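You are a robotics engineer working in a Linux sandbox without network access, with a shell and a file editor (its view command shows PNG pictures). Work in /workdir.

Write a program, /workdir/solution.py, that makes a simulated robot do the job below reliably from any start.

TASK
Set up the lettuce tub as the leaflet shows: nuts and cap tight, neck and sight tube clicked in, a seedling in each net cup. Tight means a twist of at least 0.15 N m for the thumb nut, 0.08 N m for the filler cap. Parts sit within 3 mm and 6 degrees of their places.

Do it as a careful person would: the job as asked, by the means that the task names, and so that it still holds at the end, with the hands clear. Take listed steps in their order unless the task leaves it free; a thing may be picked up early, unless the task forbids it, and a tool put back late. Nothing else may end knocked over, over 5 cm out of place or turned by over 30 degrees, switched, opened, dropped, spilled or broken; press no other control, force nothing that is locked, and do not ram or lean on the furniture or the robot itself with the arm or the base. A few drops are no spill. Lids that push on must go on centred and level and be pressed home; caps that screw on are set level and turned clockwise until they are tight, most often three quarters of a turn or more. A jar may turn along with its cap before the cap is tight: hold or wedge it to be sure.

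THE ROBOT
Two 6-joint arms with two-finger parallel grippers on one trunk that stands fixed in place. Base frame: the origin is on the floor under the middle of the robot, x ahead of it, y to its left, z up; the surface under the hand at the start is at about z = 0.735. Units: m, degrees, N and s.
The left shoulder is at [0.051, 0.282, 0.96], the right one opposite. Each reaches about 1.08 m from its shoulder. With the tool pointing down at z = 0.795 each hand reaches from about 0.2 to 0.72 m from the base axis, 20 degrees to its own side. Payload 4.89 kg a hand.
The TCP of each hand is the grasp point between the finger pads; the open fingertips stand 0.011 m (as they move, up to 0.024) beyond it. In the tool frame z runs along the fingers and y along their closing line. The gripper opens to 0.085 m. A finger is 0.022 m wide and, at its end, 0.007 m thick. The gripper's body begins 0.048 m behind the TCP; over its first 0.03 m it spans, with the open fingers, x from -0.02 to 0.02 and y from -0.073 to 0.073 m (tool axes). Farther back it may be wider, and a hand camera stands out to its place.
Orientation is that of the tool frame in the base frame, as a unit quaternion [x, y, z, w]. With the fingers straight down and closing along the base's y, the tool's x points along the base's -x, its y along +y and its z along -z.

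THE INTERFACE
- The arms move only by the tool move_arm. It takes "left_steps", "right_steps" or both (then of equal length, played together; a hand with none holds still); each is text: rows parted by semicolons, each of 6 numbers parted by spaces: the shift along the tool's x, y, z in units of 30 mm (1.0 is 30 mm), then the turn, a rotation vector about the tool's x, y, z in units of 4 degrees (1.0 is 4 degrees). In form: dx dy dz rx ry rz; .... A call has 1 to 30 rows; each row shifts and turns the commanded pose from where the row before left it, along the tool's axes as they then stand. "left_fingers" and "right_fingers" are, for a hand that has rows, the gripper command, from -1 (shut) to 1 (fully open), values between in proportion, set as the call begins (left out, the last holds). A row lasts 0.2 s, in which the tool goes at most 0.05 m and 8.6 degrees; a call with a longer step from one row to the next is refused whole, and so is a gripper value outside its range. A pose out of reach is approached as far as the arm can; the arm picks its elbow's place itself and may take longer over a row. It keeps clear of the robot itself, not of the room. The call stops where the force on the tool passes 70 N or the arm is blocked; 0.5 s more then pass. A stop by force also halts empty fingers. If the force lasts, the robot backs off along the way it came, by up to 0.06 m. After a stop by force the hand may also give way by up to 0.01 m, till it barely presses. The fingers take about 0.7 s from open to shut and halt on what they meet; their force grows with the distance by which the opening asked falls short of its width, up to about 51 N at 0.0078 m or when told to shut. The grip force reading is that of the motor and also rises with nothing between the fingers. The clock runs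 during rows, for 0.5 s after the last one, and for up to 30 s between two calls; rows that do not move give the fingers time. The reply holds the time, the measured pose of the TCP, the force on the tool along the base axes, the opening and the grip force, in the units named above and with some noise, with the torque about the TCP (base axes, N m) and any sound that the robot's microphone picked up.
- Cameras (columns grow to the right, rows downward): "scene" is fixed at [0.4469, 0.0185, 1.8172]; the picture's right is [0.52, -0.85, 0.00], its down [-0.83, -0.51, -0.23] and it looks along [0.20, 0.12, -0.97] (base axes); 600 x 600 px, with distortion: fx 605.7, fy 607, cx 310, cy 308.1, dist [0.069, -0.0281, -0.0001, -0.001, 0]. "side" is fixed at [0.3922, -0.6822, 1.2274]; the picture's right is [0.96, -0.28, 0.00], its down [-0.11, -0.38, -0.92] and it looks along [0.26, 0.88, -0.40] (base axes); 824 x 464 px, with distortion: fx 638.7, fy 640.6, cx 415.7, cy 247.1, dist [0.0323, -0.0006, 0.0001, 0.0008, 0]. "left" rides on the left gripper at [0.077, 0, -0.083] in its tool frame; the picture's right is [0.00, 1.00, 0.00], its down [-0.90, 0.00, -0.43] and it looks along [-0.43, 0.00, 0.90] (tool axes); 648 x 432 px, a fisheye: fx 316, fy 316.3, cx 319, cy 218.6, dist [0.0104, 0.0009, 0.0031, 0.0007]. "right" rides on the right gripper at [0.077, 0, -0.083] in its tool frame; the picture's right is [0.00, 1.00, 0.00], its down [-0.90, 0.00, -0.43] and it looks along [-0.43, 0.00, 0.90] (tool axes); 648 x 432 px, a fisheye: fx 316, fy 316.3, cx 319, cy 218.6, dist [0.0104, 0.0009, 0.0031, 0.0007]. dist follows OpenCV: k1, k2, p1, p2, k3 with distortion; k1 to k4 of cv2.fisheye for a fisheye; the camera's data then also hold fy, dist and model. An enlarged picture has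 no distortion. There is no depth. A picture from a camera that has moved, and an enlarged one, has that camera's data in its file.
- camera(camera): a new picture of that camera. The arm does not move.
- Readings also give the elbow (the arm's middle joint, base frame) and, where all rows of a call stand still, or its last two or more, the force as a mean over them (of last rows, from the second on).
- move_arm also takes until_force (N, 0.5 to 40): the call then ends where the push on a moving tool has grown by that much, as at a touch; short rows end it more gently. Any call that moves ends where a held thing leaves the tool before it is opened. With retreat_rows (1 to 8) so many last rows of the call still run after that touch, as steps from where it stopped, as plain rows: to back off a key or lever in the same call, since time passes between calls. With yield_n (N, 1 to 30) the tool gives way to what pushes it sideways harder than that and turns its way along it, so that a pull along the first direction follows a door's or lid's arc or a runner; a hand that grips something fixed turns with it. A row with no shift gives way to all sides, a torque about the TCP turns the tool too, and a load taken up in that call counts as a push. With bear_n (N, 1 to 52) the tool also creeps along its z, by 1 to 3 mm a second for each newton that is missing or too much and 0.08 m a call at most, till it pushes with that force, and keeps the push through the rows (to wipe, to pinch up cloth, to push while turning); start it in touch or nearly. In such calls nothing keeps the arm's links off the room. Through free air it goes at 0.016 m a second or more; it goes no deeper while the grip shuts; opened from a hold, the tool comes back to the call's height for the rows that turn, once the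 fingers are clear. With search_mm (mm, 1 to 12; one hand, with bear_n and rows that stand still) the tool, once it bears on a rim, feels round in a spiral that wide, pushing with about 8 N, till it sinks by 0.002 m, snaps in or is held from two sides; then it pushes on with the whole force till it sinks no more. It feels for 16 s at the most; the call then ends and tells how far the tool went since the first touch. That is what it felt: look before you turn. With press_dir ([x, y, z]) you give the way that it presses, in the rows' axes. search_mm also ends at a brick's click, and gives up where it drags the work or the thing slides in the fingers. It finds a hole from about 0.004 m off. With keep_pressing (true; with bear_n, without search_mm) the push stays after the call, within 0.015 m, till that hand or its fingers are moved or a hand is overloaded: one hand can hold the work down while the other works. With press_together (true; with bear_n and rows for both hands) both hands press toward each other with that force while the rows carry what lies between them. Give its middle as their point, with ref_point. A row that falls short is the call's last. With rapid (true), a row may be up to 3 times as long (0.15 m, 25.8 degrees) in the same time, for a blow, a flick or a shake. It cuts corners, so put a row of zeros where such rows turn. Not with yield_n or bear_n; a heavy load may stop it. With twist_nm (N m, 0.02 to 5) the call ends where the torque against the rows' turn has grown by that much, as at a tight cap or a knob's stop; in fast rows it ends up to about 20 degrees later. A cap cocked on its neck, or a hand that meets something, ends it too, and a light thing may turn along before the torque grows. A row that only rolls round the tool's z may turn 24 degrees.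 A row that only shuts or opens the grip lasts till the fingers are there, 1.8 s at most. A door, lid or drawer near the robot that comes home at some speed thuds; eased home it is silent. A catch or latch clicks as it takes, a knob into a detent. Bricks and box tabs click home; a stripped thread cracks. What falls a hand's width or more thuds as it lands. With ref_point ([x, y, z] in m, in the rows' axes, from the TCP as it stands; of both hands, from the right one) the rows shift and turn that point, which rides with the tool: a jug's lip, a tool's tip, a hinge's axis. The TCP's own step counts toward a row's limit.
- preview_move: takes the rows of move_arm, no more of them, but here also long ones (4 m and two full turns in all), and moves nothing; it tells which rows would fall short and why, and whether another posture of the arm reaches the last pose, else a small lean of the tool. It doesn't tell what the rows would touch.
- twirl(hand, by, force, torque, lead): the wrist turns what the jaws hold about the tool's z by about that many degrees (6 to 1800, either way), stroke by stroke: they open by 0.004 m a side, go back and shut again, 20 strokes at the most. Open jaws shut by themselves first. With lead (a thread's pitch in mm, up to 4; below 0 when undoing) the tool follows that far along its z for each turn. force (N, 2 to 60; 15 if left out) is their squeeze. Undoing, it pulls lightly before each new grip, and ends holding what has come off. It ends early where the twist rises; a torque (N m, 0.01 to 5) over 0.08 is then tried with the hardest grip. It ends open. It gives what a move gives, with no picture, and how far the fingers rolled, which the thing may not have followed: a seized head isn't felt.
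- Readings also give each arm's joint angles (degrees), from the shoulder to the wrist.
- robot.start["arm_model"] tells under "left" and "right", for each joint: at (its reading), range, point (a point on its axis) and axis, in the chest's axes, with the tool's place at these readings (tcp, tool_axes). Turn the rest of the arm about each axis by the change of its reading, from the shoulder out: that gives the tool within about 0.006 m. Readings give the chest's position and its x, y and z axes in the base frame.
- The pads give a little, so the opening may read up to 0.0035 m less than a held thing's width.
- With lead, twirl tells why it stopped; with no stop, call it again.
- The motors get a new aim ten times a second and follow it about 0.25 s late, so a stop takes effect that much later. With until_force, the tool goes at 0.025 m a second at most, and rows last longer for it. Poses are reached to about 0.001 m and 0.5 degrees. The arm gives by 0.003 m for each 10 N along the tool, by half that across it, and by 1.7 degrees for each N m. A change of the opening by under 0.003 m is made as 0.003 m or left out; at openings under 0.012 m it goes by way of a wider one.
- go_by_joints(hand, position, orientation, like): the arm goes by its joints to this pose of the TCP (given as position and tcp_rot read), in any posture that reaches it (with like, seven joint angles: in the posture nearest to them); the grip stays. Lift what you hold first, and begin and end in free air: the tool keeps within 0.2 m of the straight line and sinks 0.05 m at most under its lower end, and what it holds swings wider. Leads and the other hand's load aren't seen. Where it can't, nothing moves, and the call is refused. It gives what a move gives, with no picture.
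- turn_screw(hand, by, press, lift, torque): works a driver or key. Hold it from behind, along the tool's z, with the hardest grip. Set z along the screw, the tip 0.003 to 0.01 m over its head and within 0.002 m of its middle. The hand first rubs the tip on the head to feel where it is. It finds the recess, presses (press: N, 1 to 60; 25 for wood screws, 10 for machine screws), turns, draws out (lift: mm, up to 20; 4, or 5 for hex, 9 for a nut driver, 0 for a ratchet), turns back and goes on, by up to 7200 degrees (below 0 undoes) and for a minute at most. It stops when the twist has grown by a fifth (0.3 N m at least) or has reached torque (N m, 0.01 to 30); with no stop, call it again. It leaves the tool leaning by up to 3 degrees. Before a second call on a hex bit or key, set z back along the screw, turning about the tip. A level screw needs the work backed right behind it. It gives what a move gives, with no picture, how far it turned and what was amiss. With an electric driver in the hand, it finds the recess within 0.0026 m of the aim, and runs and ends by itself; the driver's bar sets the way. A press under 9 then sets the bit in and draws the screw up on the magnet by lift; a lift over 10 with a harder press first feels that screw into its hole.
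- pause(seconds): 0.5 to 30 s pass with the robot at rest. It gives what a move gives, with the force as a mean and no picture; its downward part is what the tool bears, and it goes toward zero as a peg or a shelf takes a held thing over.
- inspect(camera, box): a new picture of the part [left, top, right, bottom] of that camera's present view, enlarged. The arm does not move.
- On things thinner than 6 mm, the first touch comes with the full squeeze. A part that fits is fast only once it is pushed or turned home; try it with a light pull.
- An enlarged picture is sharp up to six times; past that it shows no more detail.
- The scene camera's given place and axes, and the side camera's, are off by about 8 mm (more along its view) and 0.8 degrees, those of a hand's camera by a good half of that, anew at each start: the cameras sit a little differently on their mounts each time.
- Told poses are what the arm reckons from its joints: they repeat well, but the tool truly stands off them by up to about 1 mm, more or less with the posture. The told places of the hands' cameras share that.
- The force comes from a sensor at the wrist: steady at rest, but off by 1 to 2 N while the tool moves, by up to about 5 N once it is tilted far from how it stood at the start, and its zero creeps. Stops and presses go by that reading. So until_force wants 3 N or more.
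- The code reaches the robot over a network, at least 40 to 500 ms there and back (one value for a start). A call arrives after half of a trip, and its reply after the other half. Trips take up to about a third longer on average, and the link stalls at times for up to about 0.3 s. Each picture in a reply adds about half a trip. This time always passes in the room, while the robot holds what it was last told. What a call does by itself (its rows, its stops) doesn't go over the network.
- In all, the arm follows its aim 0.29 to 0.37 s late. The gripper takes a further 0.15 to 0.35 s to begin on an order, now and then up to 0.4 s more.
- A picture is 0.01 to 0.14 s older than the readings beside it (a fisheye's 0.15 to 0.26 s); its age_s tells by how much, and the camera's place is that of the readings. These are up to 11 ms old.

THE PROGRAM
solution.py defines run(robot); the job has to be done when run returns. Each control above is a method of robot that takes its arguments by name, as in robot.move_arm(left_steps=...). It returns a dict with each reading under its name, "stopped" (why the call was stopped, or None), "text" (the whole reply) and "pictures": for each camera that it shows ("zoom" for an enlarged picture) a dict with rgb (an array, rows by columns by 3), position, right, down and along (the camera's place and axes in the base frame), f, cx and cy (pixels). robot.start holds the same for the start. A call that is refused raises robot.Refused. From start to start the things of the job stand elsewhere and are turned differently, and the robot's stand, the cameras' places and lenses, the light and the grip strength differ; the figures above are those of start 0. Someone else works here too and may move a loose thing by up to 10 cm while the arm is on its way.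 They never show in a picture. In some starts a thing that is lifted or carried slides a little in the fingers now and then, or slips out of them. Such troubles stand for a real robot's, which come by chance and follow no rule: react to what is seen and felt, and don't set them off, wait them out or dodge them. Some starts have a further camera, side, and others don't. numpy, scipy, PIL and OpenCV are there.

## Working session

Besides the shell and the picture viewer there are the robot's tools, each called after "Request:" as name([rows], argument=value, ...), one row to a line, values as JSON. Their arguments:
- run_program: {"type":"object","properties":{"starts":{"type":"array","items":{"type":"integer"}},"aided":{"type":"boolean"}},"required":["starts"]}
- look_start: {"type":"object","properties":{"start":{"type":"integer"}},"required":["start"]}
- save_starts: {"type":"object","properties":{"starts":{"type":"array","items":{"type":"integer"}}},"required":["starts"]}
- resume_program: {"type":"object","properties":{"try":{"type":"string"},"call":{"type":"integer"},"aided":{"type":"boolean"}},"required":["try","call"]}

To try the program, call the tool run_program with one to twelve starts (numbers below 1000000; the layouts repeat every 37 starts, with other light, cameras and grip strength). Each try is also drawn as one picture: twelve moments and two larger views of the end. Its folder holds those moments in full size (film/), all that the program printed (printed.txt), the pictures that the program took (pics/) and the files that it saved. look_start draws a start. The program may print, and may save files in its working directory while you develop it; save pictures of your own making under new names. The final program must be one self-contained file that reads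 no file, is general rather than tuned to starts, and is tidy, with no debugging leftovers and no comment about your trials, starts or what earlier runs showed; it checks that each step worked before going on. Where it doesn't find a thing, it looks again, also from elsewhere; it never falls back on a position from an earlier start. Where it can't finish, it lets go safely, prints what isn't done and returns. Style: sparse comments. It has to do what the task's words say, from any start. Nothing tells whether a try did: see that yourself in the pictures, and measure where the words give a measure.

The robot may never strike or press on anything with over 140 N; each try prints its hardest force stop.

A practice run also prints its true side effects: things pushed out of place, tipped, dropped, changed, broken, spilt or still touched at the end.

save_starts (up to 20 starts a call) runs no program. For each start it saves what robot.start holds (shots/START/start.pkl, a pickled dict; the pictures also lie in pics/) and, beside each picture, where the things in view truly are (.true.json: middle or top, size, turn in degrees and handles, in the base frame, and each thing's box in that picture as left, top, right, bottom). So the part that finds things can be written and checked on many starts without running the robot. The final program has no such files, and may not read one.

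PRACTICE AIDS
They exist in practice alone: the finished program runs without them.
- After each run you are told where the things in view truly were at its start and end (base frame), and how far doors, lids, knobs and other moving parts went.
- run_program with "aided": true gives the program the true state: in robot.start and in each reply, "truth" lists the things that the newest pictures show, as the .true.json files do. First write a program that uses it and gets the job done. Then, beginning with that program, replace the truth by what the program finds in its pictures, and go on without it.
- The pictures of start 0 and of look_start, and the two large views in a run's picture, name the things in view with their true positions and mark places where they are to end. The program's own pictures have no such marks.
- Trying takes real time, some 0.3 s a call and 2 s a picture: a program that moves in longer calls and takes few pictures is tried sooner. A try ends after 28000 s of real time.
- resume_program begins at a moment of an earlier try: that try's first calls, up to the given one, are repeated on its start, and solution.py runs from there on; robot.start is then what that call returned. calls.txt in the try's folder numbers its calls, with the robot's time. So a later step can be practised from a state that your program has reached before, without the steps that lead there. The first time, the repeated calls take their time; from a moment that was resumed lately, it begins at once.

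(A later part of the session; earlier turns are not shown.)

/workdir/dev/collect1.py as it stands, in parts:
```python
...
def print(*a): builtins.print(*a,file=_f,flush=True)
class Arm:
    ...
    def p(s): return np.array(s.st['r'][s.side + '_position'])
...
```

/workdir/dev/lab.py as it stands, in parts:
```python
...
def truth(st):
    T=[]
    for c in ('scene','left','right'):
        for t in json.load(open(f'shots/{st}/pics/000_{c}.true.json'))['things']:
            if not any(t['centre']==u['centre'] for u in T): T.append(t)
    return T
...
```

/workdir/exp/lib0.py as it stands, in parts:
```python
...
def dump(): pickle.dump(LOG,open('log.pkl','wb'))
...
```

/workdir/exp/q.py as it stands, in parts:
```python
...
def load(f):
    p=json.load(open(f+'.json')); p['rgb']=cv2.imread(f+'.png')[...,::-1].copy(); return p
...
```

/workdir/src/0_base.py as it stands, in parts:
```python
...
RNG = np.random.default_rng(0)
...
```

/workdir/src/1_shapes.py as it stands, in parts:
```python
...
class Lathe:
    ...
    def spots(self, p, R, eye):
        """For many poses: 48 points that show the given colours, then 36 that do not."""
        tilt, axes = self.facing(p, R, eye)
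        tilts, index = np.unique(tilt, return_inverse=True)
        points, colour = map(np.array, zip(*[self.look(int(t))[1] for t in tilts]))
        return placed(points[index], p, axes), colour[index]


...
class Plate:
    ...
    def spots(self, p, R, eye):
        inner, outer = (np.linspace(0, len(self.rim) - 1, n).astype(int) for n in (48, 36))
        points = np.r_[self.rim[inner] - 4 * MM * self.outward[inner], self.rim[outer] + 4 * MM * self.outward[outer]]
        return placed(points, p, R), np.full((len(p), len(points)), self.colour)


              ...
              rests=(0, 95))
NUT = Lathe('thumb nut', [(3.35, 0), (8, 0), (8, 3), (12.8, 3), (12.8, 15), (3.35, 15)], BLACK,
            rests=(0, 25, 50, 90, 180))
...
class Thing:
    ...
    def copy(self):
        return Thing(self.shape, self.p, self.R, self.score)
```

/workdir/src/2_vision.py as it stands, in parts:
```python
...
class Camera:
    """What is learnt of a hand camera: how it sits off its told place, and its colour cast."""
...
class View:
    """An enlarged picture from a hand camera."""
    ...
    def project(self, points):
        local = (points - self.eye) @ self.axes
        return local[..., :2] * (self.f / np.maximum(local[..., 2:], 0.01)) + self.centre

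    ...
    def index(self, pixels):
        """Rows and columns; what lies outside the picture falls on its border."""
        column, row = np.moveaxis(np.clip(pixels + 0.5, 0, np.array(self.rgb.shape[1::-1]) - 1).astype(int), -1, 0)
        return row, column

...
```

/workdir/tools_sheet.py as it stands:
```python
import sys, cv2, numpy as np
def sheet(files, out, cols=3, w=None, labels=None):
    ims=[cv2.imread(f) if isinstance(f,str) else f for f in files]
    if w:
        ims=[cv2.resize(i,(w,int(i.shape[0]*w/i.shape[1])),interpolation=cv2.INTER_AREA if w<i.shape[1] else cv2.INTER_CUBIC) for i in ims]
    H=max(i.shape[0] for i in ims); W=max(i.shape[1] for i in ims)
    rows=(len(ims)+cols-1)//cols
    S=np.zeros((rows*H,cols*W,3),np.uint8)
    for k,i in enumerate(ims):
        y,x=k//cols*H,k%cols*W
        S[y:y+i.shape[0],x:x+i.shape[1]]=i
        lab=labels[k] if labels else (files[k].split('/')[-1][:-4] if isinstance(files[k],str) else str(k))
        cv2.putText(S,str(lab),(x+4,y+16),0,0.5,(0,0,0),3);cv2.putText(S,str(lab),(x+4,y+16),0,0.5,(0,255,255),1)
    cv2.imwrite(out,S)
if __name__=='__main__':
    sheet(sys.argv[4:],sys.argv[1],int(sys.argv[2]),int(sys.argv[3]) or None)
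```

```bash
cd /workdir && cat src/2_vision.py && cat dev/lab.py && cat dev/collect1.py && cat dev/t_cal2.py
```

```text
# ---------------------------------------------------------------- vision

CAMERA_AT = np.array([77, 0, -83]) * MM
CAMERA_AXES = turn([0, -25.5, 0]) @ turn([0, 0, 90])
UNSURE = 0.35


def tip_depth(width):
    """How far the fingertips stand beyond the TCP."""
    return 0.0245 - 0.05715 + np.sqrt(0.05715 ** 2 - (width / 2 - 0.0054) ** 2)


class Camera:
    """What is learnt of a hand camera: how it sits off its told place, and its colour cast."""

    def __init__(self):
        self.shift, self.twist, self.cast = np.zeros(3), np.eye(3), np.zeros(3)


class View:
    """An enlarged picture from a hand camera."""

    def __init__(self, picture, camera, width):
        self.camera, self.width = camera, width
        self.rgb = picture['rgb'].astype(np.float32)
        self.f, self.centre = picture['f'], np.array([picture['cx'], picture['cy']]) - 0.5
        self.told_eye = np.array(picture['position'])
        self.told_axes = frame(np.array(picture['along']), np.array(picture['right']))
        self.tool_R = self.told_axes @ CAMERA_AXES.T
        self.tool_p = self.told_eye - self.tool_R @ CAMERA_AT
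        self.log = np.log(cv2.GaussianBlur(self.rgb, (0, 0), 0.8) + 12)
        self.weigh()

    @property
    def eye(self):
        return self.told_eye + self.told_axes @ self.camera.shift

    @property
    def axes(self):
        return self.told_axes @ self.camera.twist

    def project(self, points):
        local = (points - self.eye) @ self.axes
        return local[..., :2] * (self.f / np.maximum(local[..., 2:], 0.01)) + self.centre

    def rays(self, pixels):
        return unit(np.insert((pixels - self.centre) / self.f, 2, 1, -1)) @ self.axes.T

    def index(self, pixels):
        """Rows and columns; what lies outside the picture falls on its border."""
        column, row = np.moveaxis(np.clip(pixels + 0.5, 0, np.array(self.rgb.shape[1::-1]) - 1).astype(int), -1, 0)
        return row, column

    def cover(self, mask, points):
        pixels = np.clip(self.project(points), -3000, 3000).astype(np.int32)
        cv2.fillConvexPoly(mask, cv2.convexHull(pixels), 1)

    def weigh(self):
        """Marks what the fingers hide, and rates how well each pixel shows each colour."""
        blind = np.pad(np.zeros(np.array(self.rgb.shape[:2]) - 6, np.uint8), 3, constant_values=1)
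        y, z = self.width / 2 / MM, tip_depth(self.width) / MM
        for side in (-1, 1):
            for half, corners in ((12, [(y - 1, z + 1), (y + 9, z + 1), (y + 16, z - 20), (y - 1, z - 38)]),
                                  (15, [(y - 1, z - 38), (y + 16, z - 20), (y + 33, z - 48), (68, -80), (10, -80)])):
                points = np.array([(s * half, side * a, b) for a, b in corners for s in (-1, 1)]) * MM
                self.cover(blind, placed(points, self.tool_p, self.tool_R))
        self.blind = blind > 0
        red, green, blue = np.moveaxis(self.log - self.camera.cast.astype(np.float32), -1, 0)
        light = (red + green + blue) / 3
        features = red - green, blue - green, light - np.percentile(light[~self.blind][::7], 70)
        gaps = [sum(((v - m) / s) ** 2 for v, m, s in zip(features, *model)) for model in COLOURS.values()]
        self.evidence = 1 / (1 + np.array(gaps) ** 3)
        self.evidence[RED] = cv2.dilate(self.evidence[RED], np.ones((5, 5), np.uint8))
        self.evidence[:, self.blind] = UNSURE

    def sample(self, image, pixels):
        x, y = np.moveaxis(pixels.astype(np.float32), -1, 0)
        return cv2.remap(image, x, y, cv2.INTER_LINEAR, borderMode=cv2.BORDER_REPLICATE)


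def likeness(shape, p, R, views):
    """For many poses, how well the shape's colours fill its outline and stop there."""
    total = 0
    for view in views:
        points, colour = shape.spots(p, R, view.eye)
        evidence = view.evidence[(colour, *view.index(view.project(points)))]
        total = total + evidence[:, :48].mean(1) - 0.7 * evidence[:, 48:].mean(1)
    return total / len(views)


def settle(thing, views, slack, axes=np.eye(3)):
    """Shakes a thing into the pose of best likeness; slack is in mm along and degrees about the axes."""
    shape, mean, scatter = thing.shape, np.zeros(6), np.eye(6)
    for _ in range(7):
        steps = RNG.multivariate_normal(mean, scatter, 120)
        steps[0] = mean
        R = turn(steps[:, 3:] * slack[3:] @ axes.T) @ thing.R
        p = thing.middle + steps[:, :3] * slack[:3] @ axes.T * MM - R @ shape.middle
        scores = likeness(shape, p, R, views)
        best = np.argsort(0.01 * dot(steps, steps) - scores)[:20]
        mean, scatter = steps[best].mean(0), 0.7 * np.cov(steps[best].T) + 0.3 * scatter
    thing.p, thing.R, thing.score = p[best[0]], R[best[0]], scores[best[0]]


def match(thing, view, reach):
    """Finds the thing's edges in a view: their points, the normals of their planes of sight, and weights."""
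    points, tangent, outward, colour = thing.shape.edges(thing.p, thing.R, view.eye)
    pixels = view.project(points)
    keep = ~view.blind[view.index(pixels)]
    if not keep.any():
        return np.zeros((0, 3)), np.zeros((0, 3)), np.zeros(0)
    points, tangent, outward, colour, pixels = (v[keep] for v in (points, tangent, outward, colour, pixels))
    along = unit(view.project(points + 1e-4 * tangent) - pixels)
    across = along[:, ::-1] * [1, -1]
    facing = np.sign(dot(view.project(points + 1e-4 * outward) - pixels, across))
    span = max(reach * MM * view.f / norm(thing.middle - view.eye), 1.5)
    pitch = max(0.5, span / 12)
    t = pitch * np.arange(-int(span / pitch) - 8, int(span / pitch) + 9)
    line = pixels[:, None] + t[:, None] * across[:, None]
    shades = sum(view.sample(view.rgb, line + k * pitch * along[:, None]) for k in (-2, 0, 2)) / 3
    change = gaussian_filter1d(shades, 1.8, 1, 1) / np.sqrt(shades.mean(2, keepdims=True) + 20)
    evidence = view.evidence[(colour[:, None], *view.index(line))]
    beyond = facing[:, None] * t > 0
    own, other = (np.einsum('nt,ntc->nc', w / w.sum(1, keepdims=True), shades)
                  for w in ((evidence ** 2 + 0.01) * (1.05 - beyond), ((1 - evidence) ** 2 + 0.01) * (0.05 + beyond)))
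    key = other - own
    key = unit(key - own * (dot(own, key) / (dot(own, own) + 3600))[:, None])  # blind to shading
    inner = facing[:, None] == 0
    slope = np.where(inner, norm(change), np.maximum(facing[:, None] * dot(change, key[:, None]), 0))
    drop = np.clip(-10 * facing[:, None] * gaussian_filter1d(evidence, 4, 1, 1), 0, 1)
    worth = np.minimum(slope / 0.3, 1) * np.where(inner, 0.5 if reach < 1.5 else 0.1, 0.15 + drop)
    peak = (slope >= np.roll(slope, 1, 1)) & (slope > np.roll(slope, -1, 1)) & (np.abs(t) <= span)
    worth = worth * (peak & ~view.blind[view.index(line)])
    i = np.clip(np.argmax(worth * np.sqrt(slope) * np.exp(-0.7 * (t / span) ** 2), 1), 1, len(t) - 2)
    row = np.arange(len(i))
    a, b, c = (slope[row, i + k] for k in (-1, 0, 1))
    found = t[i] + pitch * np.clip(0.5 * (a - c) / np.minimum(a - 2 * b + c, -1e-9), -1, 1)
    return points, unit(np.cross(view.rays(pixels + found[:, None] * across), tangent)), worth[row, i]


def align(thing, views, slack, axes=np.eye(3), reaches=(3, 2, 1.2, 0.8, 0.6), camera=None):
    """Fits a thing's edges, and a camera's seat if one is given. Returns the share of edges that fit."""
    start, unknowns = thing.copy(), 12 if camera else 6
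    prior = np.diag(1 / np.r_[slack, 6, 6, 6, 1, 1, 1][:unknowns] ** 2)
    for reach in reaches:
        rows, gaps, worth = [], [], []
        for view in views:
            points, normal, weight = match(thing, view, reach)
            arm, sight = points - thing.middle, points - view.eye
            rows.append(np.c_[normal @ axes, np.radians(np.cross(arm, normal) @ axes / MM),
                              -normal @ view.told_axes, np.radians(np.cross(normal, sight) @ view.told_axes / MM)])
            gaps.append(dot(normal, sight) / MM)
            worth.append(weight)
        rows, gaps, worth = np.concatenate(rows)[:, :unknowns], np.concatenate(gaps), np.concatenate(worth)
        if len(gaps) < 12:
            return 0.0
        gone = np.r_[(thing.middle - start.middle) @ axes / MM, turn_of(thing.R @ start.R.T) @ axes]
        if camera:
            gone = np.r_[gone, camera.shift / MM, turn_of(camera.twist)]
        step = np.zeros(unknowns)
        for scale in (0.8, 0.4, 0.25, 0.25):
            weight = worth / (1 + ((gaps + rows @ step) / (scale * reach)) ** 2) * 1200 * len(views) / len(gaps)
            step = -np.linalg.solve(rows.T * weight @ rows + prior, rows.T * weight @ gaps + prior @ gone)
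        middle = thing.middle + axes @ step[:3] * MM
        thing.R = turn(axes @ step[3:6]) @ thing.R
        thing.p = middle - thing.R @ thing.shape.middle
        if camera:
            camera.shift, camera.twist = camera.shift + step[6:9] * MM, turn(step[9:]) @ camera.twist
    return float(np.mean((worth > 0.2) & (np.abs(gaps + rows @ step) < 0.5)))
import sys, glob, pickle, json, time
sys.path.insert(0,'.')
exec(''.join(open(f).read() for f in sorted(glob.glob('/workdir/src/*.py'))))
from tools_sheet import sheet
np.set_printoptions(precision=2,suppress=True,linewidth=170)
def truth(st):
    T=[]
    for c in ('scene','left','right'):
        for t in json.load(open(f'shots/{st}/pics/000_{c}.true.json'))['things']:
            if not any(t['centre']==u['centre'] for u in T): T.append(t)
    return T
def draw(view,things,size=480,crop=None,spots=False):
    im=np.clip(view.rgb[...,::-1],0,255).astype(np.uint8).copy()
    im[view.blind]=im[view.blind]*0.7+np.array([60,0,0])
    k=size/im.shape[0]; o=np.zeros(2)
    if crop is not None:
        uv=view.project(crop.shape.edges(crop.p,crop.R,view.eye)[0]); lo,hi=uv.min(0),uv.max(0); r=(hi-lo).max()*0.7; k=size/2/r; o=(lo+hi)/2-r
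    M=np.array([[k,0,-k*o[0]],[0,k,-k*o[1]]]); im=cv2.warpAffine(im,M,(size,size),flags=cv2.INTER_CUBIC if k>1 else cv2.INTER_LINEAR)
    for t in things:
        X,T,N,C=t.shape.edges(t.p,t.R,view.eye)
        for p,n in zip(view.project(X),norm(N)):
            if np.abs(p).max()<1e4: cv2.circle(im,tuple(np.round((M@[*p,1])*16).astype(int)),12,(255,0,255) if n>0 else (255,255,0),-1,cv2.LINE_AA,4)
        if crop is None:
            p=M@[*view.project(t.middle),1]
            if np.abs(p).max()<1e4: cv2.putText(im,'%s %.2f'%(t.shape.name.split()[-1][:4],t.score),tuple(p.astype(int)),0,0.4,(0,0,255),1,cv2.LINE_AA)
    return im
def draw_match(view,t,reach,size=640,crop=None,gain=1):
    im=draw(view,[],size,crop); k=size/view.rgb.shape[0]; o=np.zeros(2)
    if crop is not None:
        uv=view.project(crop.shape.edges(crop.p,crop.R,view.eye)[0]); lo,hi=uv.min(0),uv.max(0); r=(hi-lo).max()*0.7; k=size/2/r; o=(lo+hi)/2-r
    X,n,w=match(t,view,reach); g=dot(n,X-view.eye)
    a=(view.project(X)-o)*k; b=(view.project(X-gain*g[:,None]*n)-o)*k
    for p,q,ww in zip(a,b,w):
        P,Q=[tuple(np.round(z*16).astype(int)) for z in(p,q)]; col=(0,255,255) if ww>.5 else (0,128,255) if ww>.2 else (0,0,255)
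        cv2.circle(im,P,12,(255,0,255),-1,cv2.LINE_AA,4)
        if ww>0: cv2.line(im,P,Q,col,1,cv2.LINE_AA,4)
    return im
import pickle, time
CAM_P = np.array([0.077, 0, -0.083])
CAM_R = turn([0, -25.5, 0]) @ turn([0, 0, 90])
LOG=[]
import builtins
_f=open('log.txt','w')
def print(*a): builtins.print(*a,file=_f,flush=True)
class Arm:
    def __init__(s, robot, side, st):
        s.robot, s.side, s.st = robot, side, st
        s.m = 1 if side == 'left' else -1
        s.shoulder = np.array([0.06, 0.42 * s.m, 0.96])
    @property
    def p(s): return np.array(s.st['r'][s.side + '_position'])
    @property
    def R(s): return Rotation.from_quat(s.st['r'][s.side + '_tcp_rot']).as_matrix()
    def wrist(s, p, z):
        c = p - 0.242 * z - s.shoulder
        h = np.degrees(np.arctan2(c[..., 1], c[..., 0]) + s.m * np.arcsin(np.minimum(0.134 / norm(c[..., :2]), 1)))
        link = unit(np.cross(z, heading(h + 90)))
        b = c - 0.1 * link
        return link, 0.816 - np.hypot(dot(b, heading(h)), b[..., 2])
    def roll(s, p, R):
        link = s.wrist(p, R[..., 2])[0]
        return np.degrees(np.arctan2(dot(link, R[..., 1]), -dot(link, R[..., 0])))
    def axes(s, p, z, roll):
        return frame(z, -s.wrist(p, z)[0]) @ turn(np.multiply.outer(roll, UP))
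    def go(s, p, z, roll, still=2):
        p0, R0 = s.p, s.R; r0 = s.roll(p0, R0)
        for n in range(1, 200):
            t = np.linspace(0, 1, n + 1)
            P = p0 + t[:, None] * (p - p0); Z = unit(R0[:, 2] + t[:, None] * (z - R0[:, 2]))
            Rs = s.axes(P, Z, r0 + t * (roll - r0))
            d = np.einsum('nij,ni->nj', Rs[:-1], np.diff(P, axis=0)); w = turn_of(np.swapaxes(Rs[:-1], 1, 2) @ Rs[1:])
            if norm(d).max() < 0.07 and norm(w).max() < 16: break
        rows = np.r_[np.c_[d / 0.03, w / 4], np.zeros((still, 6))]
        t0=time.time(); c0=s.st['r']['clock']
        s.st['r'] = s.robot.move_arm(**{s.side + '_steps': ';'.join(' '.join('%.5f' % v for v in r) for r in rows)}, rapid=True)
        r=s.st['r']
        print(s.side,'rows',len(rows),'dt %.1f real %.1f'%(r['clock']-c0,time.time()-t0),'err',np.round((s.p-p)*1000,1),np.round(turn_of(Rs[-1].T@s.R),2),'roll',round(roll),r[s.side+'_joint angles'][6],r['stopped'],'reach' in r['text'])
    def aim(s, X, dist, roll, extra=np.zeros(3)):
        out = unit((X - s.shoulder) * [1, 1, 0])
        for tilt in np.arange(0, 60, 5.):
            z = unit(-UP + np.tan(np.radians(tilt)) * out + extra)
            if s.wrist(X - dist * z, z)[1] > 0.02: break
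        s.go(X - dist * z, z, roll)
    def pic(s, pts, tag):
        c = (pts - s.p - s.R @ CAM_P) @ s.R @ CAM_R
        uv = [319, 218.6] + 317 * unit(c[:, :2]) * np.arctan2(norm(c[:, :2]), c[:, 2])[:, None]
        box = np.r_[np.maximum(uv.min(0), 0), np.minimum(uv.max(0), [648, 432])]
        t0=time.time()
        r = s.robot.inspect(camera=s.side, box=[int(v) for v in box])
        print('pic',tag,box.astype(int),r['pictures']['zoom']['f'],'real %.1f'%(time.time()-t0))
        LOG.append(dict(tag=tag, side=s.side, pic=r['pictures']['zoom'], p=s.p, R=s.R, w=s.st['r'][s.side + '_gripper_width'],truth=r.get('truth')))
def run(robot):
    print('wall',time.time())
    st = {'r': robot.start}; L, R = Arm(robot, 'left', st), Arm(robot, 'right', st)
    lid = [t for t in robot.start['truth'] if 'lid' in t['name']][0]['centre']
    tub = np.array([lid[0] - 0.045, lid[1] - 0.28, 0.8])
    def sq(c, a, b, z): return np.array([[c[0] + i * a, c[1] + j * b, z] for i in (-1, 0, 1) for j in (-1, 0, 1)])
    park = lambda A: A.go(np.array([0.38, 0.55 * A.m, 1.08]), -UP, 0.)
    park(R)
    for A in (L, R):
        if A is L:
            A.go(np.array([0.66, 0.2, 1.1]), -UP, 0.); A.pic(sq([0.68, 0.2], 0.25, 0.35, 0.8), 'first')
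        out = unit((tub - A.shoulder) * [1, 1, 0]); sd = np.cross(UP, out)
        for roll, extra in ((0, 0 * UP), (110, 0 * UP), (40, 0.3 * out + 0.5 * sd), (-40, 0.3 * out - 0.5 * sd), (-110, 0 * UP)):
            A.aim(tub, 0.19, roll, extra); A.pic(sq(tub, 0.095, 0.15, 0.816), 'cal')
        tiles = [(-0.19, 0.16), (-0.19, 0.45), (0.1, 0.45), (0.045, 0.28), (0.13, 0.16)] if A is L else [(0.13, -0.15), (0.13, -0.46), (-0.19, -0.46), (-0.19, -0.15)]
        for x, y in tiles:
            X = np.array([tub[0] + x, tub[1] + y, 0.745]); A.aim(X, 0.3, 0.); A.pic(sq(X, 0.18, 0.18, 0.745), 'tile')
        park(A)
    pickle.dump(LOG, open('log.pkl', 'wb'))
    print('wall',time.time())
exec(open('dev/lab.py').read())
cal=pickle.load(open('tmp/cal.pkl','rb')); res={}
for st in range(12):
    L=pickle.load(open(f'runs/011_start{st}/log.pkl','rb'))
    lid=[t for t in truth(st) if 'lid' in t['name']][0]['centre']; c=np.array([lid[0]-.045,lid[1]-.28,.815])
    for side in ('left','right'):
        cam=Camera(); V=[View(l['pic'],cam,l['w']) for i,l in enumerate(L) if l['side']==side and (l['tag']=='cal' or i in(9,10,16,19))]
        tub=Thing(TUB,c+[0.004,-0.005,0],turn([0,0,1.]))
        q=align(tub,V,np.array([20,20,1,.05,.05,5]),reaches=(14,10,6,4,2.5,1.4,1.2,1.2),camera=cam)
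        print(st,side,'q %.2f'%q,(tub.p-c)*1000,turn_of(tub.R)[2].round(2),cam.shift*1000,turn_of(cam.twist))
        res[st,side]=(cam.shift,cam.twist,tub.p,tub.R)
        if st in(0,7,8):
          for v in V:
            t=tub.copy(); q=align(t,[v],np.array([5,5,.01,.01,.01,1]),reaches=(2.5,1.4,1,0.8))
            print('     %.2f'%q,(t.p-c)*1000,turn_of(t.R)[2].round(2))
pickle.dump(res,open('tmp/cal.pkl','wb'))
```

```bash
cd /workdir && ls runs/011_start0 runs/011_start0/* | head -40; ls exp; cat exp/lib0.py | head -120; cat dev/mosaic.py; cat tools_sheet.py
```

```text
runs/011_start0/calls.txt
runs/011_start0/film.png
runs/011_start0/log.pkl
runs/011_start0/log.txt
runs/011_start0/printed.txt
runs/011_start0/solution.py

runs/011_start0:
calls.txt
film
film.png
log.pkl
log.txt
pics
printed.txt
solution.py

runs/011_start0/film:
00_0s.png
01_6s.png
02_11s.png
03_17s.png
04_23s.png
05_30s.png
06_36s.png
07_41s.png
08_47s.png
09_53s.png
10_58s.png
11_62s.png

runs/011_start0/pics:
000_left.json
000_left.png
000_right.json
000_right.png
000_scene.json
000_scene.png
000_side.json
000_side.png
cal1.py
cal2.py
e1.py
e2.py
e3.py
e4.py
e5.py
lib0.py
m1.py
m2.py
m3.py
m4.py
off.py
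q.py
sor0.py
vis0.py
import time, pickle
import numpy as np, cv2
from scipy.spatial.transform import Rotation as Rot
np.set_printoptions(precision=4, suppress=True, linewidth=160)
def unit(v):
    v=np.asarray(v,float); return v/np.linalg.norm(v)
def rv(v): return Rot.from_rotvec(v).as_matrix()
def Rz(d): return rv([0,0,np.radians(d)])
def Ry(d): return rv([0,np.radians(d),0])
def Rx(d): return rv([np.radians(d),0,0])
DOWN=np.diag([-1.,1,-1])
def down(yaw=0,pitch=0,roll=0): return Rz(yaw)@DOWN@Ry(pitch)@Rx(roll)
CAM_P=np.array([0.077,0,-0.083])
a=np.radians(25.5)
CAM_R=np.array([[0,1,0],[-np.cos(a),0,-np.sin(a)],[-np.sin(a),0,np.cos(a)]]).T
LOG=[]
class Arm:
    def __init__(s,robot,side,st): s.robot=robot; s.side=side; s.st=st
    @property
    def p(s): return np.array(s.st['r'][s.side+'_position'])
    @property
    def R(s): return Rot.from_quat(s.st['r'][s.side+'_tcp_rot']).as_matrix()
    @property
    def F(s): return np.array(s.st['r'][s.side+'_ft_force'])
    @property
    def T(s): return np.array(s.st['r'][s.side+'_wrist_torque'])
    @property
    def w(s): return s.st['r'][s.side+'_gripper_width']
    def show(s,tag=''):
        r=s.st['r']
        print(tag,s.side,'t',r['clock'],s.p,'F',s.F,'T',s.T,'w',s.w,'gf',r[s.side+'_grasp_force'],str(r['stopped'])[:60],[l[:300] for l in r['text'].split('\n') if not l.startswith(('stopped in row','left_','right_','chest','clock','left joints','right joints'))])
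    def rows(s,p,R,step=0.045):
        p0,R0=s.p,s.R
        w=Rot.from_matrix(R0.T@R).as_rotvec()
        n=int(max(1,np.ceil(np.linalg.norm(p-p0)/step),np.ceil(np.degrees(np.linalg.norm(w))/8)))
        return [np.r_[(R0@rv(w*i/n)).T@(p-p0)/n/0.03,np.degrees(w)/n/4] for i in range(n)]
    def play(s,rows,fingers=None,**kw):
        for k in range(0,len(rows),30):
            a={s.side+'_steps':';'.join(' '.join('%.5f'%v for v in r) for r in rows[k:k+30])}
            if fingers is not None: a[s.side+'_fingers']=fingers
            s.st['r']=s.robot.move_arm(**a,**kw)
            if s.st['r']['stopped']: break
        return s.st['r']
    def go(s,p,R=None,step=0.045,**kw):
        return s.play(s.rows(np.array(p,float),s.R if R is None else R,step),**kw)
    def by(s,d,**kw): return s.go(s.p+np.array(d),**kw)
    def grip(s,w,n=1): return s.play([np.zeros(6)]*n,fingers=float(np.clip(w/0.0425-1,-1,1)))
    def look_at(s,X,dist,R,**kw):
        Rc=R@CAM_R
        return s.go(np.array(X)-Rc[:,2]*dist-R@CAM_P,R,**kw)
    def pic(s,tag='',zoom=None,at=None,cam=None):
        cam=cam or s.side
        if zoom is None: r=s.robot.camera(camera=cam); P=r['pictures'][cam]
        else:
            c=s.robot.start['pictures'].get(cam) if False else None
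            u,v=(319,218.6) if at is None else s.pix(at)
            W,H=648/zoom/2,432/zoom/2
            r=s.robot.inspect(camera=cam,box=[int(max(0,u-W)),int(max(0,v-H)),int(min(648,u+W)),int(min(432,v+H))]); P=r['pictures']['zoom']
        LOG.append(dict(tag=tag,cam=cam,pic=P,p=s.p,R=s.R,w=s.w,q=s.st['r'][s.side+'_joint angles']))
        return P
    def pix(s,X):
        c=(s.R@CAM_R).T@(np.array(X)-s.p-s.R@CAM_P)
        th=np.arctan2(np.hypot(c[0],c[1]),c[2]); th*=1+0.0104*th**2
        d=c[:2]/max(1e-9,np.hypot(c[0],c[1]))
        return 319+316*th*d[0],218.6+316*th*d[1]
def arms(robot):
    st={'r':robot.start}
    return Arm(robot,'left',st),Arm(robot,'right',st)
def dump(): pickle.dump(LOG,open('log.pkl','wb'))
def tipz(w): return 0.0245-0.05715*(1-np.sqrt(1-((w/2-0.0054)/0.05715)**2))
def pick(A,xy,ztip,w,yaw,ask,pre=0.014):
    z=ztip+tipz(w)
    A.go([A.p[0],A.p[1],max(A.p[2],0.96)]); A.go([*xy,0.96],down(yaw),fingers=(w+pre)/0.0425-1)
    A.go([*xy,z+0.03],down(yaw)); A.go([*xy,z],down(yaw),until_force=5); A.show('down')
    A.grip(ask); A.show('grip')
    A.go([*xy,0.96],down(yaw)); A.show('lift'); A.pic('held',3,at=A.p+[0,0,-0.02])
def over(A,xy,z,yaw):
    A.go([*xy,0.96],down(yaw)); A.go([*xy,z],down(yaw)); A.go([*xy,z],down(yaw)); A.show('over'); A.pic('over',3,at=A.p+[0,0,-0.03])
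def leave(A,w):
    A.grip(w); A.show('open'); A.by([0,0,0.07]); A.pic('left',3,at=A.p+[0,0,-0.09])
import sys; sys.path[:0]=['exp','.']
from vis0 import *
import json
from tools_sheet import sheet
out=[]
for st in map(int,sys.argv[1:]):
    L=pickle.load(open(f'runs/011_start{st}/log.pkl','rb'))
    lid=[t for t in json.load(open(f'shots/{st}/pics/000_scene.true.json'))['things']+json.load(open(f'shots/{st}/pics/000_left.true.json'))['things'] if 'lid' in t['name']][0]['centre']
    c=np.array([lid[0]-.045,lid[1]-.28])
    res=0.0015; xs=c[0]+0.5-np.arange(640)*res; ys=c[1]+0.66-np.arange(960)*res
    X=np.stack(np.broadcast_arrays(xs[:,None],ys[None,:],0.735),-1); best=np.full(X.shape[:2],9.); im=np.zeros((*X.shape[:2],3),np.uint8)
    for l in L:
        if l['tag']=='cal': continue
        v=View(l['pic']); uv=v.project(X); ok=(uv.min(-1)>0)&(uv.max(-1)<647)&(((X-v.p)@v.R)[...,2]>0.05)
        d=np.linalg.norm(X-v.p,axis=-1)+(0.5 if l['tag']=='first' else 0); ok&=d<best; best[ok]=d[ok]; im[ok]=v.sample(uv)[ok]
    im=im[...,::-1].copy()
    for g in np.arange(-.7,.7,.1):
        u=int((0.66-g)/res); cv2.line(im,(u,0),(u,640),(255,0,255),1); cv2.putText(im,'%.1f'%g,(u+2,30),0,.4,(0,0,255))
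        u=int((0.5-g)/res); cv2.line(im,(0,u),(960,u),(255,0,255),1); cv2.putText(im,'%.1f'%g,(2,u-2),0,.4,(0,0,255))
    out.append(im)
sheet(out,'tmp/a.png',2,labels=sys.argv[1:])
import sys, cv2, numpy as np
def sheet(files, out, cols=3, w=None, labels=None):
    ims=[cv2.imread(f) if isinstance(f,str) else f for f in files]
    if w:
        ims=[cv2.resize(i,(w,int(i.shape[0]*w/i.shape[1])),interpolation=cv2.INTER_AREA if w<i.shape[1] else cv2.INTER_CUBIC) for i in ims]
    H=max(i.shape[0] for i in ims); W=max(i.shape[1] for i in ims)
    rows=(len(ims)+cols-1)//cols
    S=np.zeros((rows*H,cols*W,3),np.uint8)
    for k,i in enumerate(ims):
        y,x=k//cols*H,k%cols*W
        S[y:y+i.shape[0],x:x+i.shape[1]]=i
        lab=labels[k] if labels else (files[k].split('/')[-1][:-4] if isinstance(files[k],str) else str(k))
        cv2.putText(S,str(lab),(x+4,y+16),0,0.5,(0,0,0),3);cv2.putText(S,str(lab),(x+4,y+16),0,0.5,(0,255,255),1)
    cv2.imwrite(out,S)
if __name__=='__main__':
    sheet(sys.argv[4:],sys.argv[1],int(sys.argv[2]),int(sys.argv[3]) or None)
```

View /workdir/start0/pics/000_scene.png

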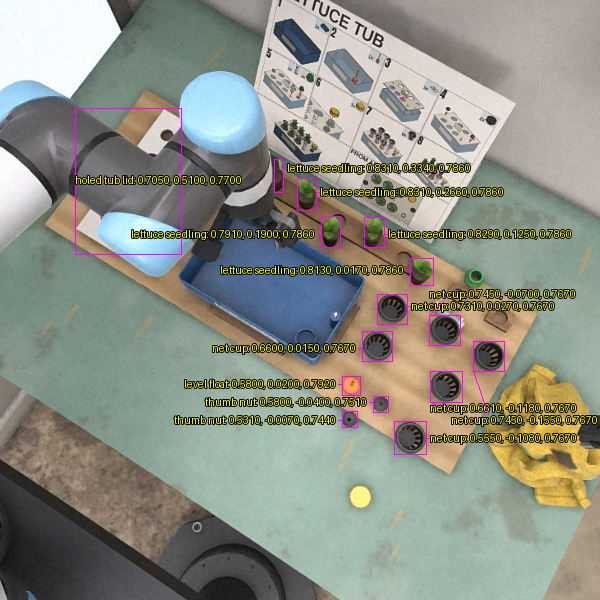

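View /workdir/start0/pics/000_side.png

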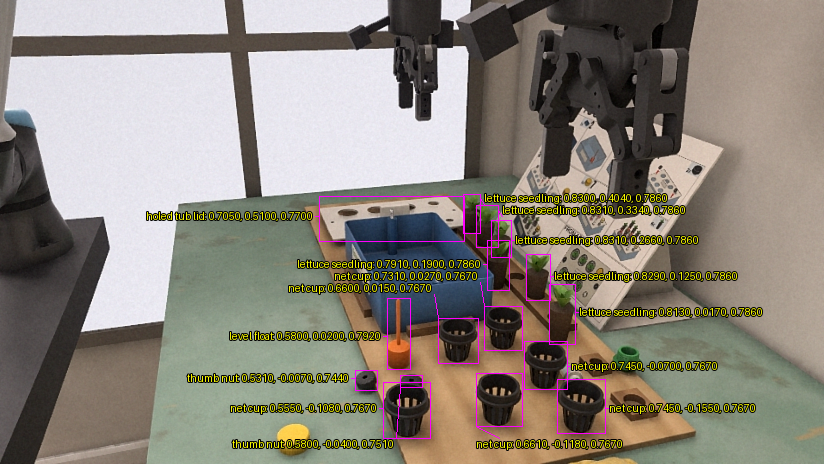

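```bash
cd /workdir && cat > dev/t4.py <<'EOF'
exec(open('dev/lab.py').read())
ims=[];lab=[]
for st in (0,2,3):
    L=pickle.load(open(f'runs/011_start{st}/log.pkl','rb'))
    for i in (6,10,16,19):
        ims.append(L[i]['pic']['rgb'][...,::-1].copy()); lab.append(f'{st}/{i} f{L[i]["pic"]["f"]:.0f}')
sheet(ims,'tmp/a.png',4,480,lab)
print(truth(0)[0])
EOF
python3 dev/t4.py
```

```text
{'name': 'level float', 'centre': [0.58, 0.02, 0.792], 'size': [0.03, 0.03, 0.097], 'yaw': -90.0, 'tilt': 0, 'foot_top_z': [0.744, 0.841], 'box': [342, 376, 360, 395]}
```

View /workdir/tmp/a.png

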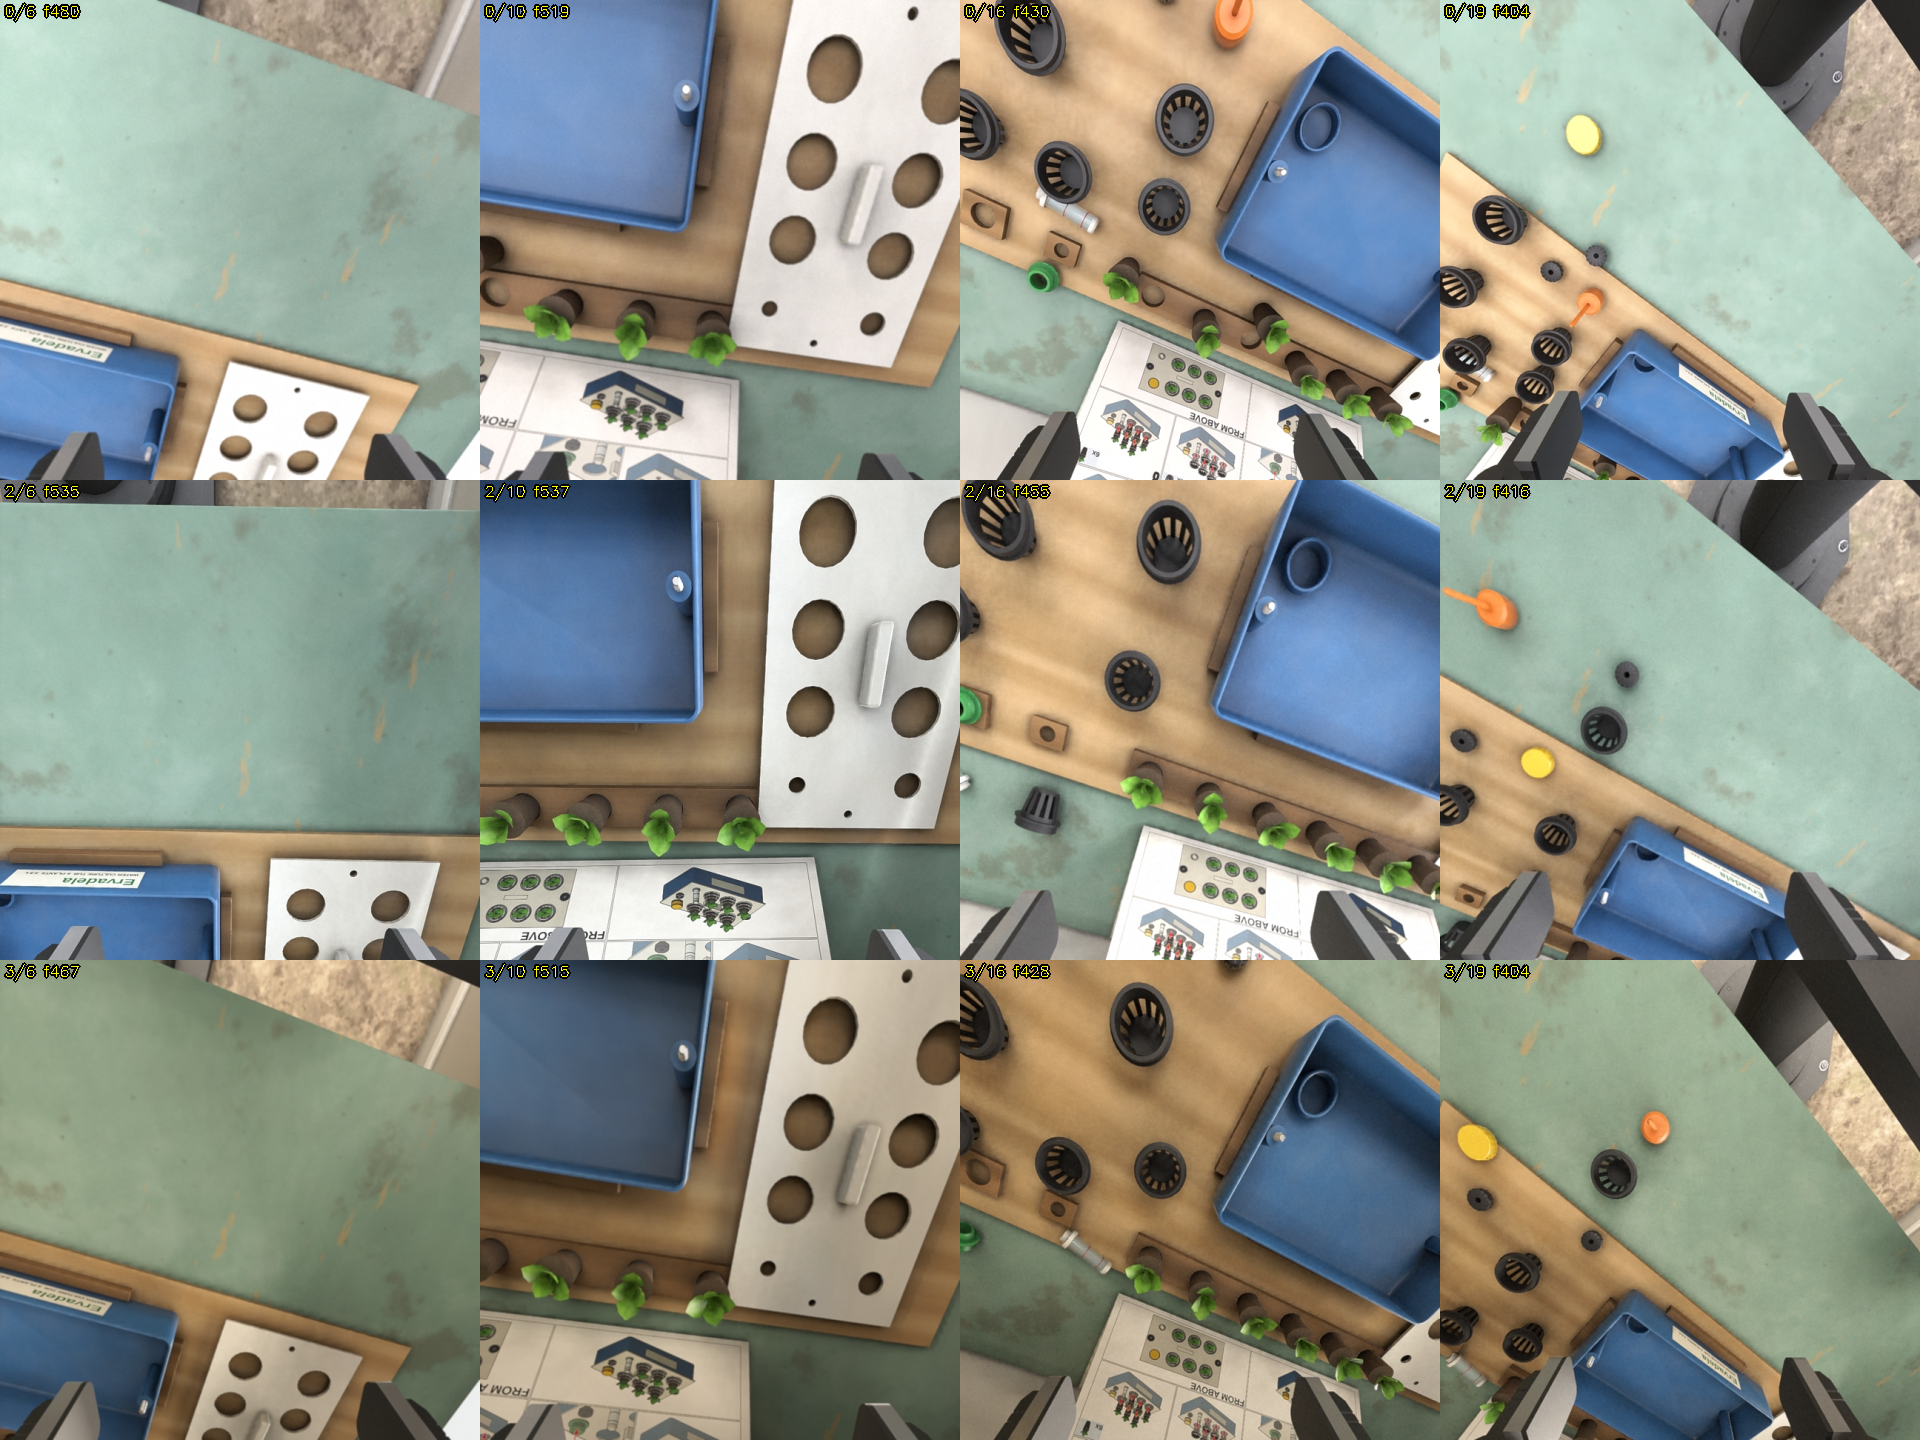

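```bash
cd /workdir && cat > dev/t_col.py <<'EOF'
exec(open('dev/lab.py').read())
cal=pickle.load(open('tmp/cal.pkl','rb'))
def feats(v,P):
    px=v.project(P); ok=~v.blind[v.index(px)]
    r,g,b=v.log[v.index(px[ok])].T
    return np.c_[r-g,b-g,(r+g+b)/3]
def grid(c,x0,x1,y0,y1,z): return np.array([[c[0]+x,c[1]+y,z] for x in np.linspace(x0,x1,9) for y in np.linspace(y0,y1,15)])
for st in range(12):
    L=pickle.load(open(f'runs/011_start{st}/log.pkl','rb'))
    for side in ('left','right'):
        cam=Camera(); cam.shift,cam.twist,c,R=cal[st,side]
        V=[View(l['pic'],cam,l['w']) for i,l in enumerate(L) if l['side']==side and l['tag']!='first']
        out=[]
        for name,P in dict(wood=grid(c,-.115,.2,-.42,-.16,.744),table=grid(c,-.35,-.13,-.4,.4,.735),tub=grid(c,-.04,.04,-.08,.08,.75),lid=grid(c,-.07,.16,.26,.30,.76)).items():
            F=np.concatenate([feats(v,P) for v in V]); out.append(np.median(F,0) if len(F) else np.zeros(3))
        print(st,side[0],*[np.round(o,2) for o in out],' wood-lid',np.round(out[0]-out[3],2),'table-lid',np.round(out[1]-out[3],2))
EOF
python3 dev/t_col.py
```

```text
0 l [ 0.12 -0.21  5.04] [-0.13 -0.07  5.21] [-0.25  0.27  5.04] [ 0.02 -0.02  5.41]  wood-lid [ 0.1  -0.19 -0.36] table-lid [-0.16 -0.05 -0.19]
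0 r [ 0.17 -0.23  5.13] [-0.13 -0.07  5.32] [-0.28  0.29  5.03] [ 0.02 -0.01  5.52]  wood-lid [ 0.15 -0.22 -0.39] table-lid [-0.15 -0.06 -0.2 ]
1 l [ 0.11 -0.16  4.92] [-0.19  0.    5.17] [-0.37  0.38  4.93] [-0.03  0.05  5.31]  wood-lid [ 0.14 -0.2  -0.39] table-lid [-0.17 -0.04 -0.14]
1 r [ 0.04 -0.16  5.01] [-0.27  0.02  5.26] [-0.44  0.39  4.96] [-0.09  0.    5.55]  wood-lid [ 0.14 -0.16 -0.54] table-lid [-0.17  0.02 -0.3 ]
2 l [ 0.15 -0.25  4.92] [-0.16 -0.07  5.19] [-0.35  0.32  4.89] [ 0.   -0.03  5.3 ]  wood-lid [ 0.15 -0.22 -0.38] table-lid [-0.16 -0.05 -0.11]
2 r [ 0.17 -0.27  5.08] [-0.14 -0.08  5.24] [-0.3   0.3   4.96] [ 0.02 -0.02  5.53]  wood-lid [ 0.16 -0.25 -0.45] table-lid [-0.15 -0.05 -0.29]
3 l [ 0.21 -0.36  4.79] [-0.09 -0.18  5.  ] [-0.27  0.22  4.65] [ 0.07 -0.13  5.12]  wood-lid [ 0.14 -0.23 -0.32] table-lid [-0.16 -0.05 -0.11]
3 r [ 0.22 -0.36  4.87] [-0.1  -0.16  5.07] [-0.29  0.24  4.75] [ 0.06 -0.11  5.21]  wood-lid [ 0.15 -0.25 -0.34] table-lid [-0.16 -0.05 -0.14]
4 l [ 0.19 -0.25  5.04] [-0.11 -0.09  5.24] [-0.26  0.28  4.92] [ 0.05 -0.04  5.44]  wood-lid [ 0.14 -0.21 -0.4 ] table-lid [-0.16 -0.05 -0.21]
4 r [ 0.17 -0.27  5.03] [-0.13 -0.09  5.16] [-0.29  0.28  4.88] [ 0.02 -0.02  5.51]  wood-lid [ 0.16 -0.24 -0.47] table-lid [-0.15 -0.06 -0.34]
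5 l [ 0.14 -0.21  4.82] [-0.15 -0.05  5.19] [-0.26  0.29  4.99] [ 0.01 -0.    5.28]  wood-lid [ 0.13 -0.2  -0.47] table-lid [-0.16 -0.05 -0.1 ]
5 r [ 0.13 -0.22  5.03] [-0.17 -0.05  5.17] [-0.31  0.3   4.93] [-0.01  0.    5.47]  wood-lid [ 0.15 -0.22 -0.45] table-lid [-0.15 -0.05 -0.3 ]
6 l [ 0.18 -0.25  4.71] [-0.13 -0.09  5.07] [-0.28  0.3   4.72] [ 0.04 -0.04  5.26]  wood-lid [ 0.14 -0.21 -0.55] table-lid [-0.16 -0.05 -0.18]
6 r [ 0.2  -0.29  4.82] [-0.11 -0.1   5.15] [-0.28  0.29  4.73] [ 0.04 -0.05  5.45]  wood-lid [ 0.16 -0.25 -0.63] table-lid [-0.15 -0.05 -0.3 ]
7 l [ 0.19 -0.27  4.86] [-0.11 -0.11  5.02] [-0.24  0.26  4.78] [ 0.05 -0.06  5.25]  wood-lid [ 0.14 -0.21 -0.39] table-lid [-0.16 -0.05 -0.23]
7 r [ 0.19 -0.29  4.89] [-0.12 -0.1   5.05] [-0.27  0.28  4.73] [ 0.03 -0.05  5.29]  wood-lid [ 0.16 -0.24 -0.4 ] table-lid [-0.15 -0.05 -0.24]
8 l [ 0.15 -0.22  4.89] [-0.16 -0.04  5.1 ] [-0.33  0.36  4.71] [-0.01  0.01  5.48]  wood-lid [ 0.16 -0.24 -0.6 ] table-lid [-0.16 -0.05 -0.39]
8 r [ 0.21 -0.27  4.86] [-0.11 -0.07  5.11] [-0.26  0.32  4.71] [ 0.03 -0.01  5.53]  wood-lid [ 0.18 -0.26 -0.67] table-lid [-0.13 -0.06 -0.42]
9 l [ 0.16 -0.24  4.84] [-0.14 -0.07  5.12] [-0.3   0.3   4.81] [ 0.01 -0.02  5.3 ]  wood-lid [ 0.14 -0.21 -0.47] table-lid [-0.16 -0.05 -0.18]
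9 r [ 0.19 -0.26  5.15] [-0.12 -0.07  5.31] [-0.27  0.3   5.02] [ 0.   -0.    5.59]  wood-lid [ 0.19 -0.26 -0.43] table-lid [-0.12 -0.07 -0.27]
10 l [ 0.16 -0.29  4.79] [-0.15 -0.12  4.99] [-0.32  0.28  4.73] [ 0.02 -0.07  5.27]  wood-lid [ 0.15 -0.22 -0.48] table-lid [-0.16 -0.05 -0.29]
10 r [ 0.14 -0.28  4.9 ] [-0.17 -0.09  5.07] [-0.35  0.3   4.77] [-0.01 -0.03  5.42]  wood-lid [ 0.15 -0.25 -0.51] table-lid [-0.16 -0.06 -0.34]
11 l [ 0.17 -0.27  4.88] [-0.15 -0.09  5.16] [-0.32  0.31  4.8 ] [ 0.02 -0.04  5.41]  wood-lid [ 0.15 -0.23 -0.53] table-lid [-0.16 -0.05 -0.25]
11 r [ 0.19 -0.3   4.85] [-0.13 -0.1   5.09] [-0.32  0.3   4.68] [ 0.03 -0.04  5.48]  wood-lid [ 0.16 -0.26 -0.63] table-lid [-0.16 -0.06 -0.39]
```

```bash
cd /workdir && cat > dev/t_col2.py <<'EOF'
exec(open('dev/lab.py').read())
cal=pickle.load(open('tmp/cal.pkl','rb'))
def grid(c,x0,x1,y0,y1,z): return np.array([[c[0]+x,c[1]+y,z] for x in np.linspace(x0,x1,9) for y in np.linspace(y0,y1,15)])
S={}
def raw(v,P):
    px=v.project(P); ok=~v.blind[v.index(px)]
    r,g,b=(v.log[v.index(px[ok])]-v.camera.cast).T
    ref=np.percentile((v.log-v.camera.cast).mean(2)[~v.blind][::7],70)
    return np.c_[r-g,b-g,(r+g+b)/3-ref],ok
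SH={'level float':FLOAT,'thumb nut':NUT,'net cup':CUP,'lettuce seedling':SEEDLING}
casts={}
for st in range(12):
    L=pickle.load(open(f'runs/011_start{st}/log.pkl','rb'))
    for side in ('left','right'):
        cam=Camera(); cam.shift,cam.twist,c,R=cal[st,side]
        V=[View(l['pic'],cam,l['w']) for i,l in enumerate(L) if l['side']==side and l['tag']!='first']
        t=np.median(np.concatenate([raw(v,grid(c,-.35,-.13,-.4,.4,.735))[0] for v in V]),0)
        cam.cast=np.array([t[0]+.157,0,t[1]+.05]); casts[st,side]=cam.cast
        for v in V:
            for name,P in dict(wood=grid(c,-.115,-.1,-.42,.42,.744),table=grid(c,-.35,-.13,-.1,.4,.735),tub=grid(c,-.07,.07,-.12,.12,.8),lid=grid(c,-.07,.16,.26,.30,.76),rack=grid(c,.152,.188,.06,.08,.754)).items():
                S.setdefault(name,[]).append(raw(v,P)[0])
            for t in truth(st):
                if t['name'] in SH and t['tilt']<3:
                    s=SH[t['name']]; p=np.array([*t['centre'][:2],t['foot_top_z'][0]])
                    P,col=s.spots(p[None],np.eye(3)[None],v.eye); F,ok=raw(v,P[0,:48])
                    for k in s.palette: S.setdefault((s.name,list(COLOURS)[k]),[]).append(F[col[0,:48][ok]==k])
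pickle.dump(casts,open('tmp/casts.pkl','wb'))
import matplotlib; matplotlib.use('Agg'); import matplotlib.pyplot as plt
fig,ax=plt.subplots(1,2,figsize=(18,8))
for i,(k,v) in enumerate(S.items()):
    F=np.concatenate(v); print(k,len(F),*[np.percentile(F[:,j],[10,25,50,75,90]).round(2) for j in range(3)])
    F=F[RNG.choice(len(F),1200)]; ax[0].plot(F[:,0],F[:,1],'.',ms=2,label=str(k),c=plt.cm.tab20(i*2%20+i//10)); ax[1].plot(F[:,0],F[:,2],'.',ms=2,c=plt.cm.tab20(i*2%20+i//10))
ax[0].legend(markerscale=8); plt.tight_layout(); plt.savefig('tmp/a.png',dpi=80)
EOF
python3 dev/t_col2.py
```

```text
Traceback (most recent call last):
  File "/workdir/dev/t_col2.py", line 28, in <module>
    import matplotlib; matplotlib.use('Agg'); import matplotlib.pyplot as plt
    ^^^^^^^^^^^^^^^^^
ModuleNotFoundError: No module named 'matplotlib'
```

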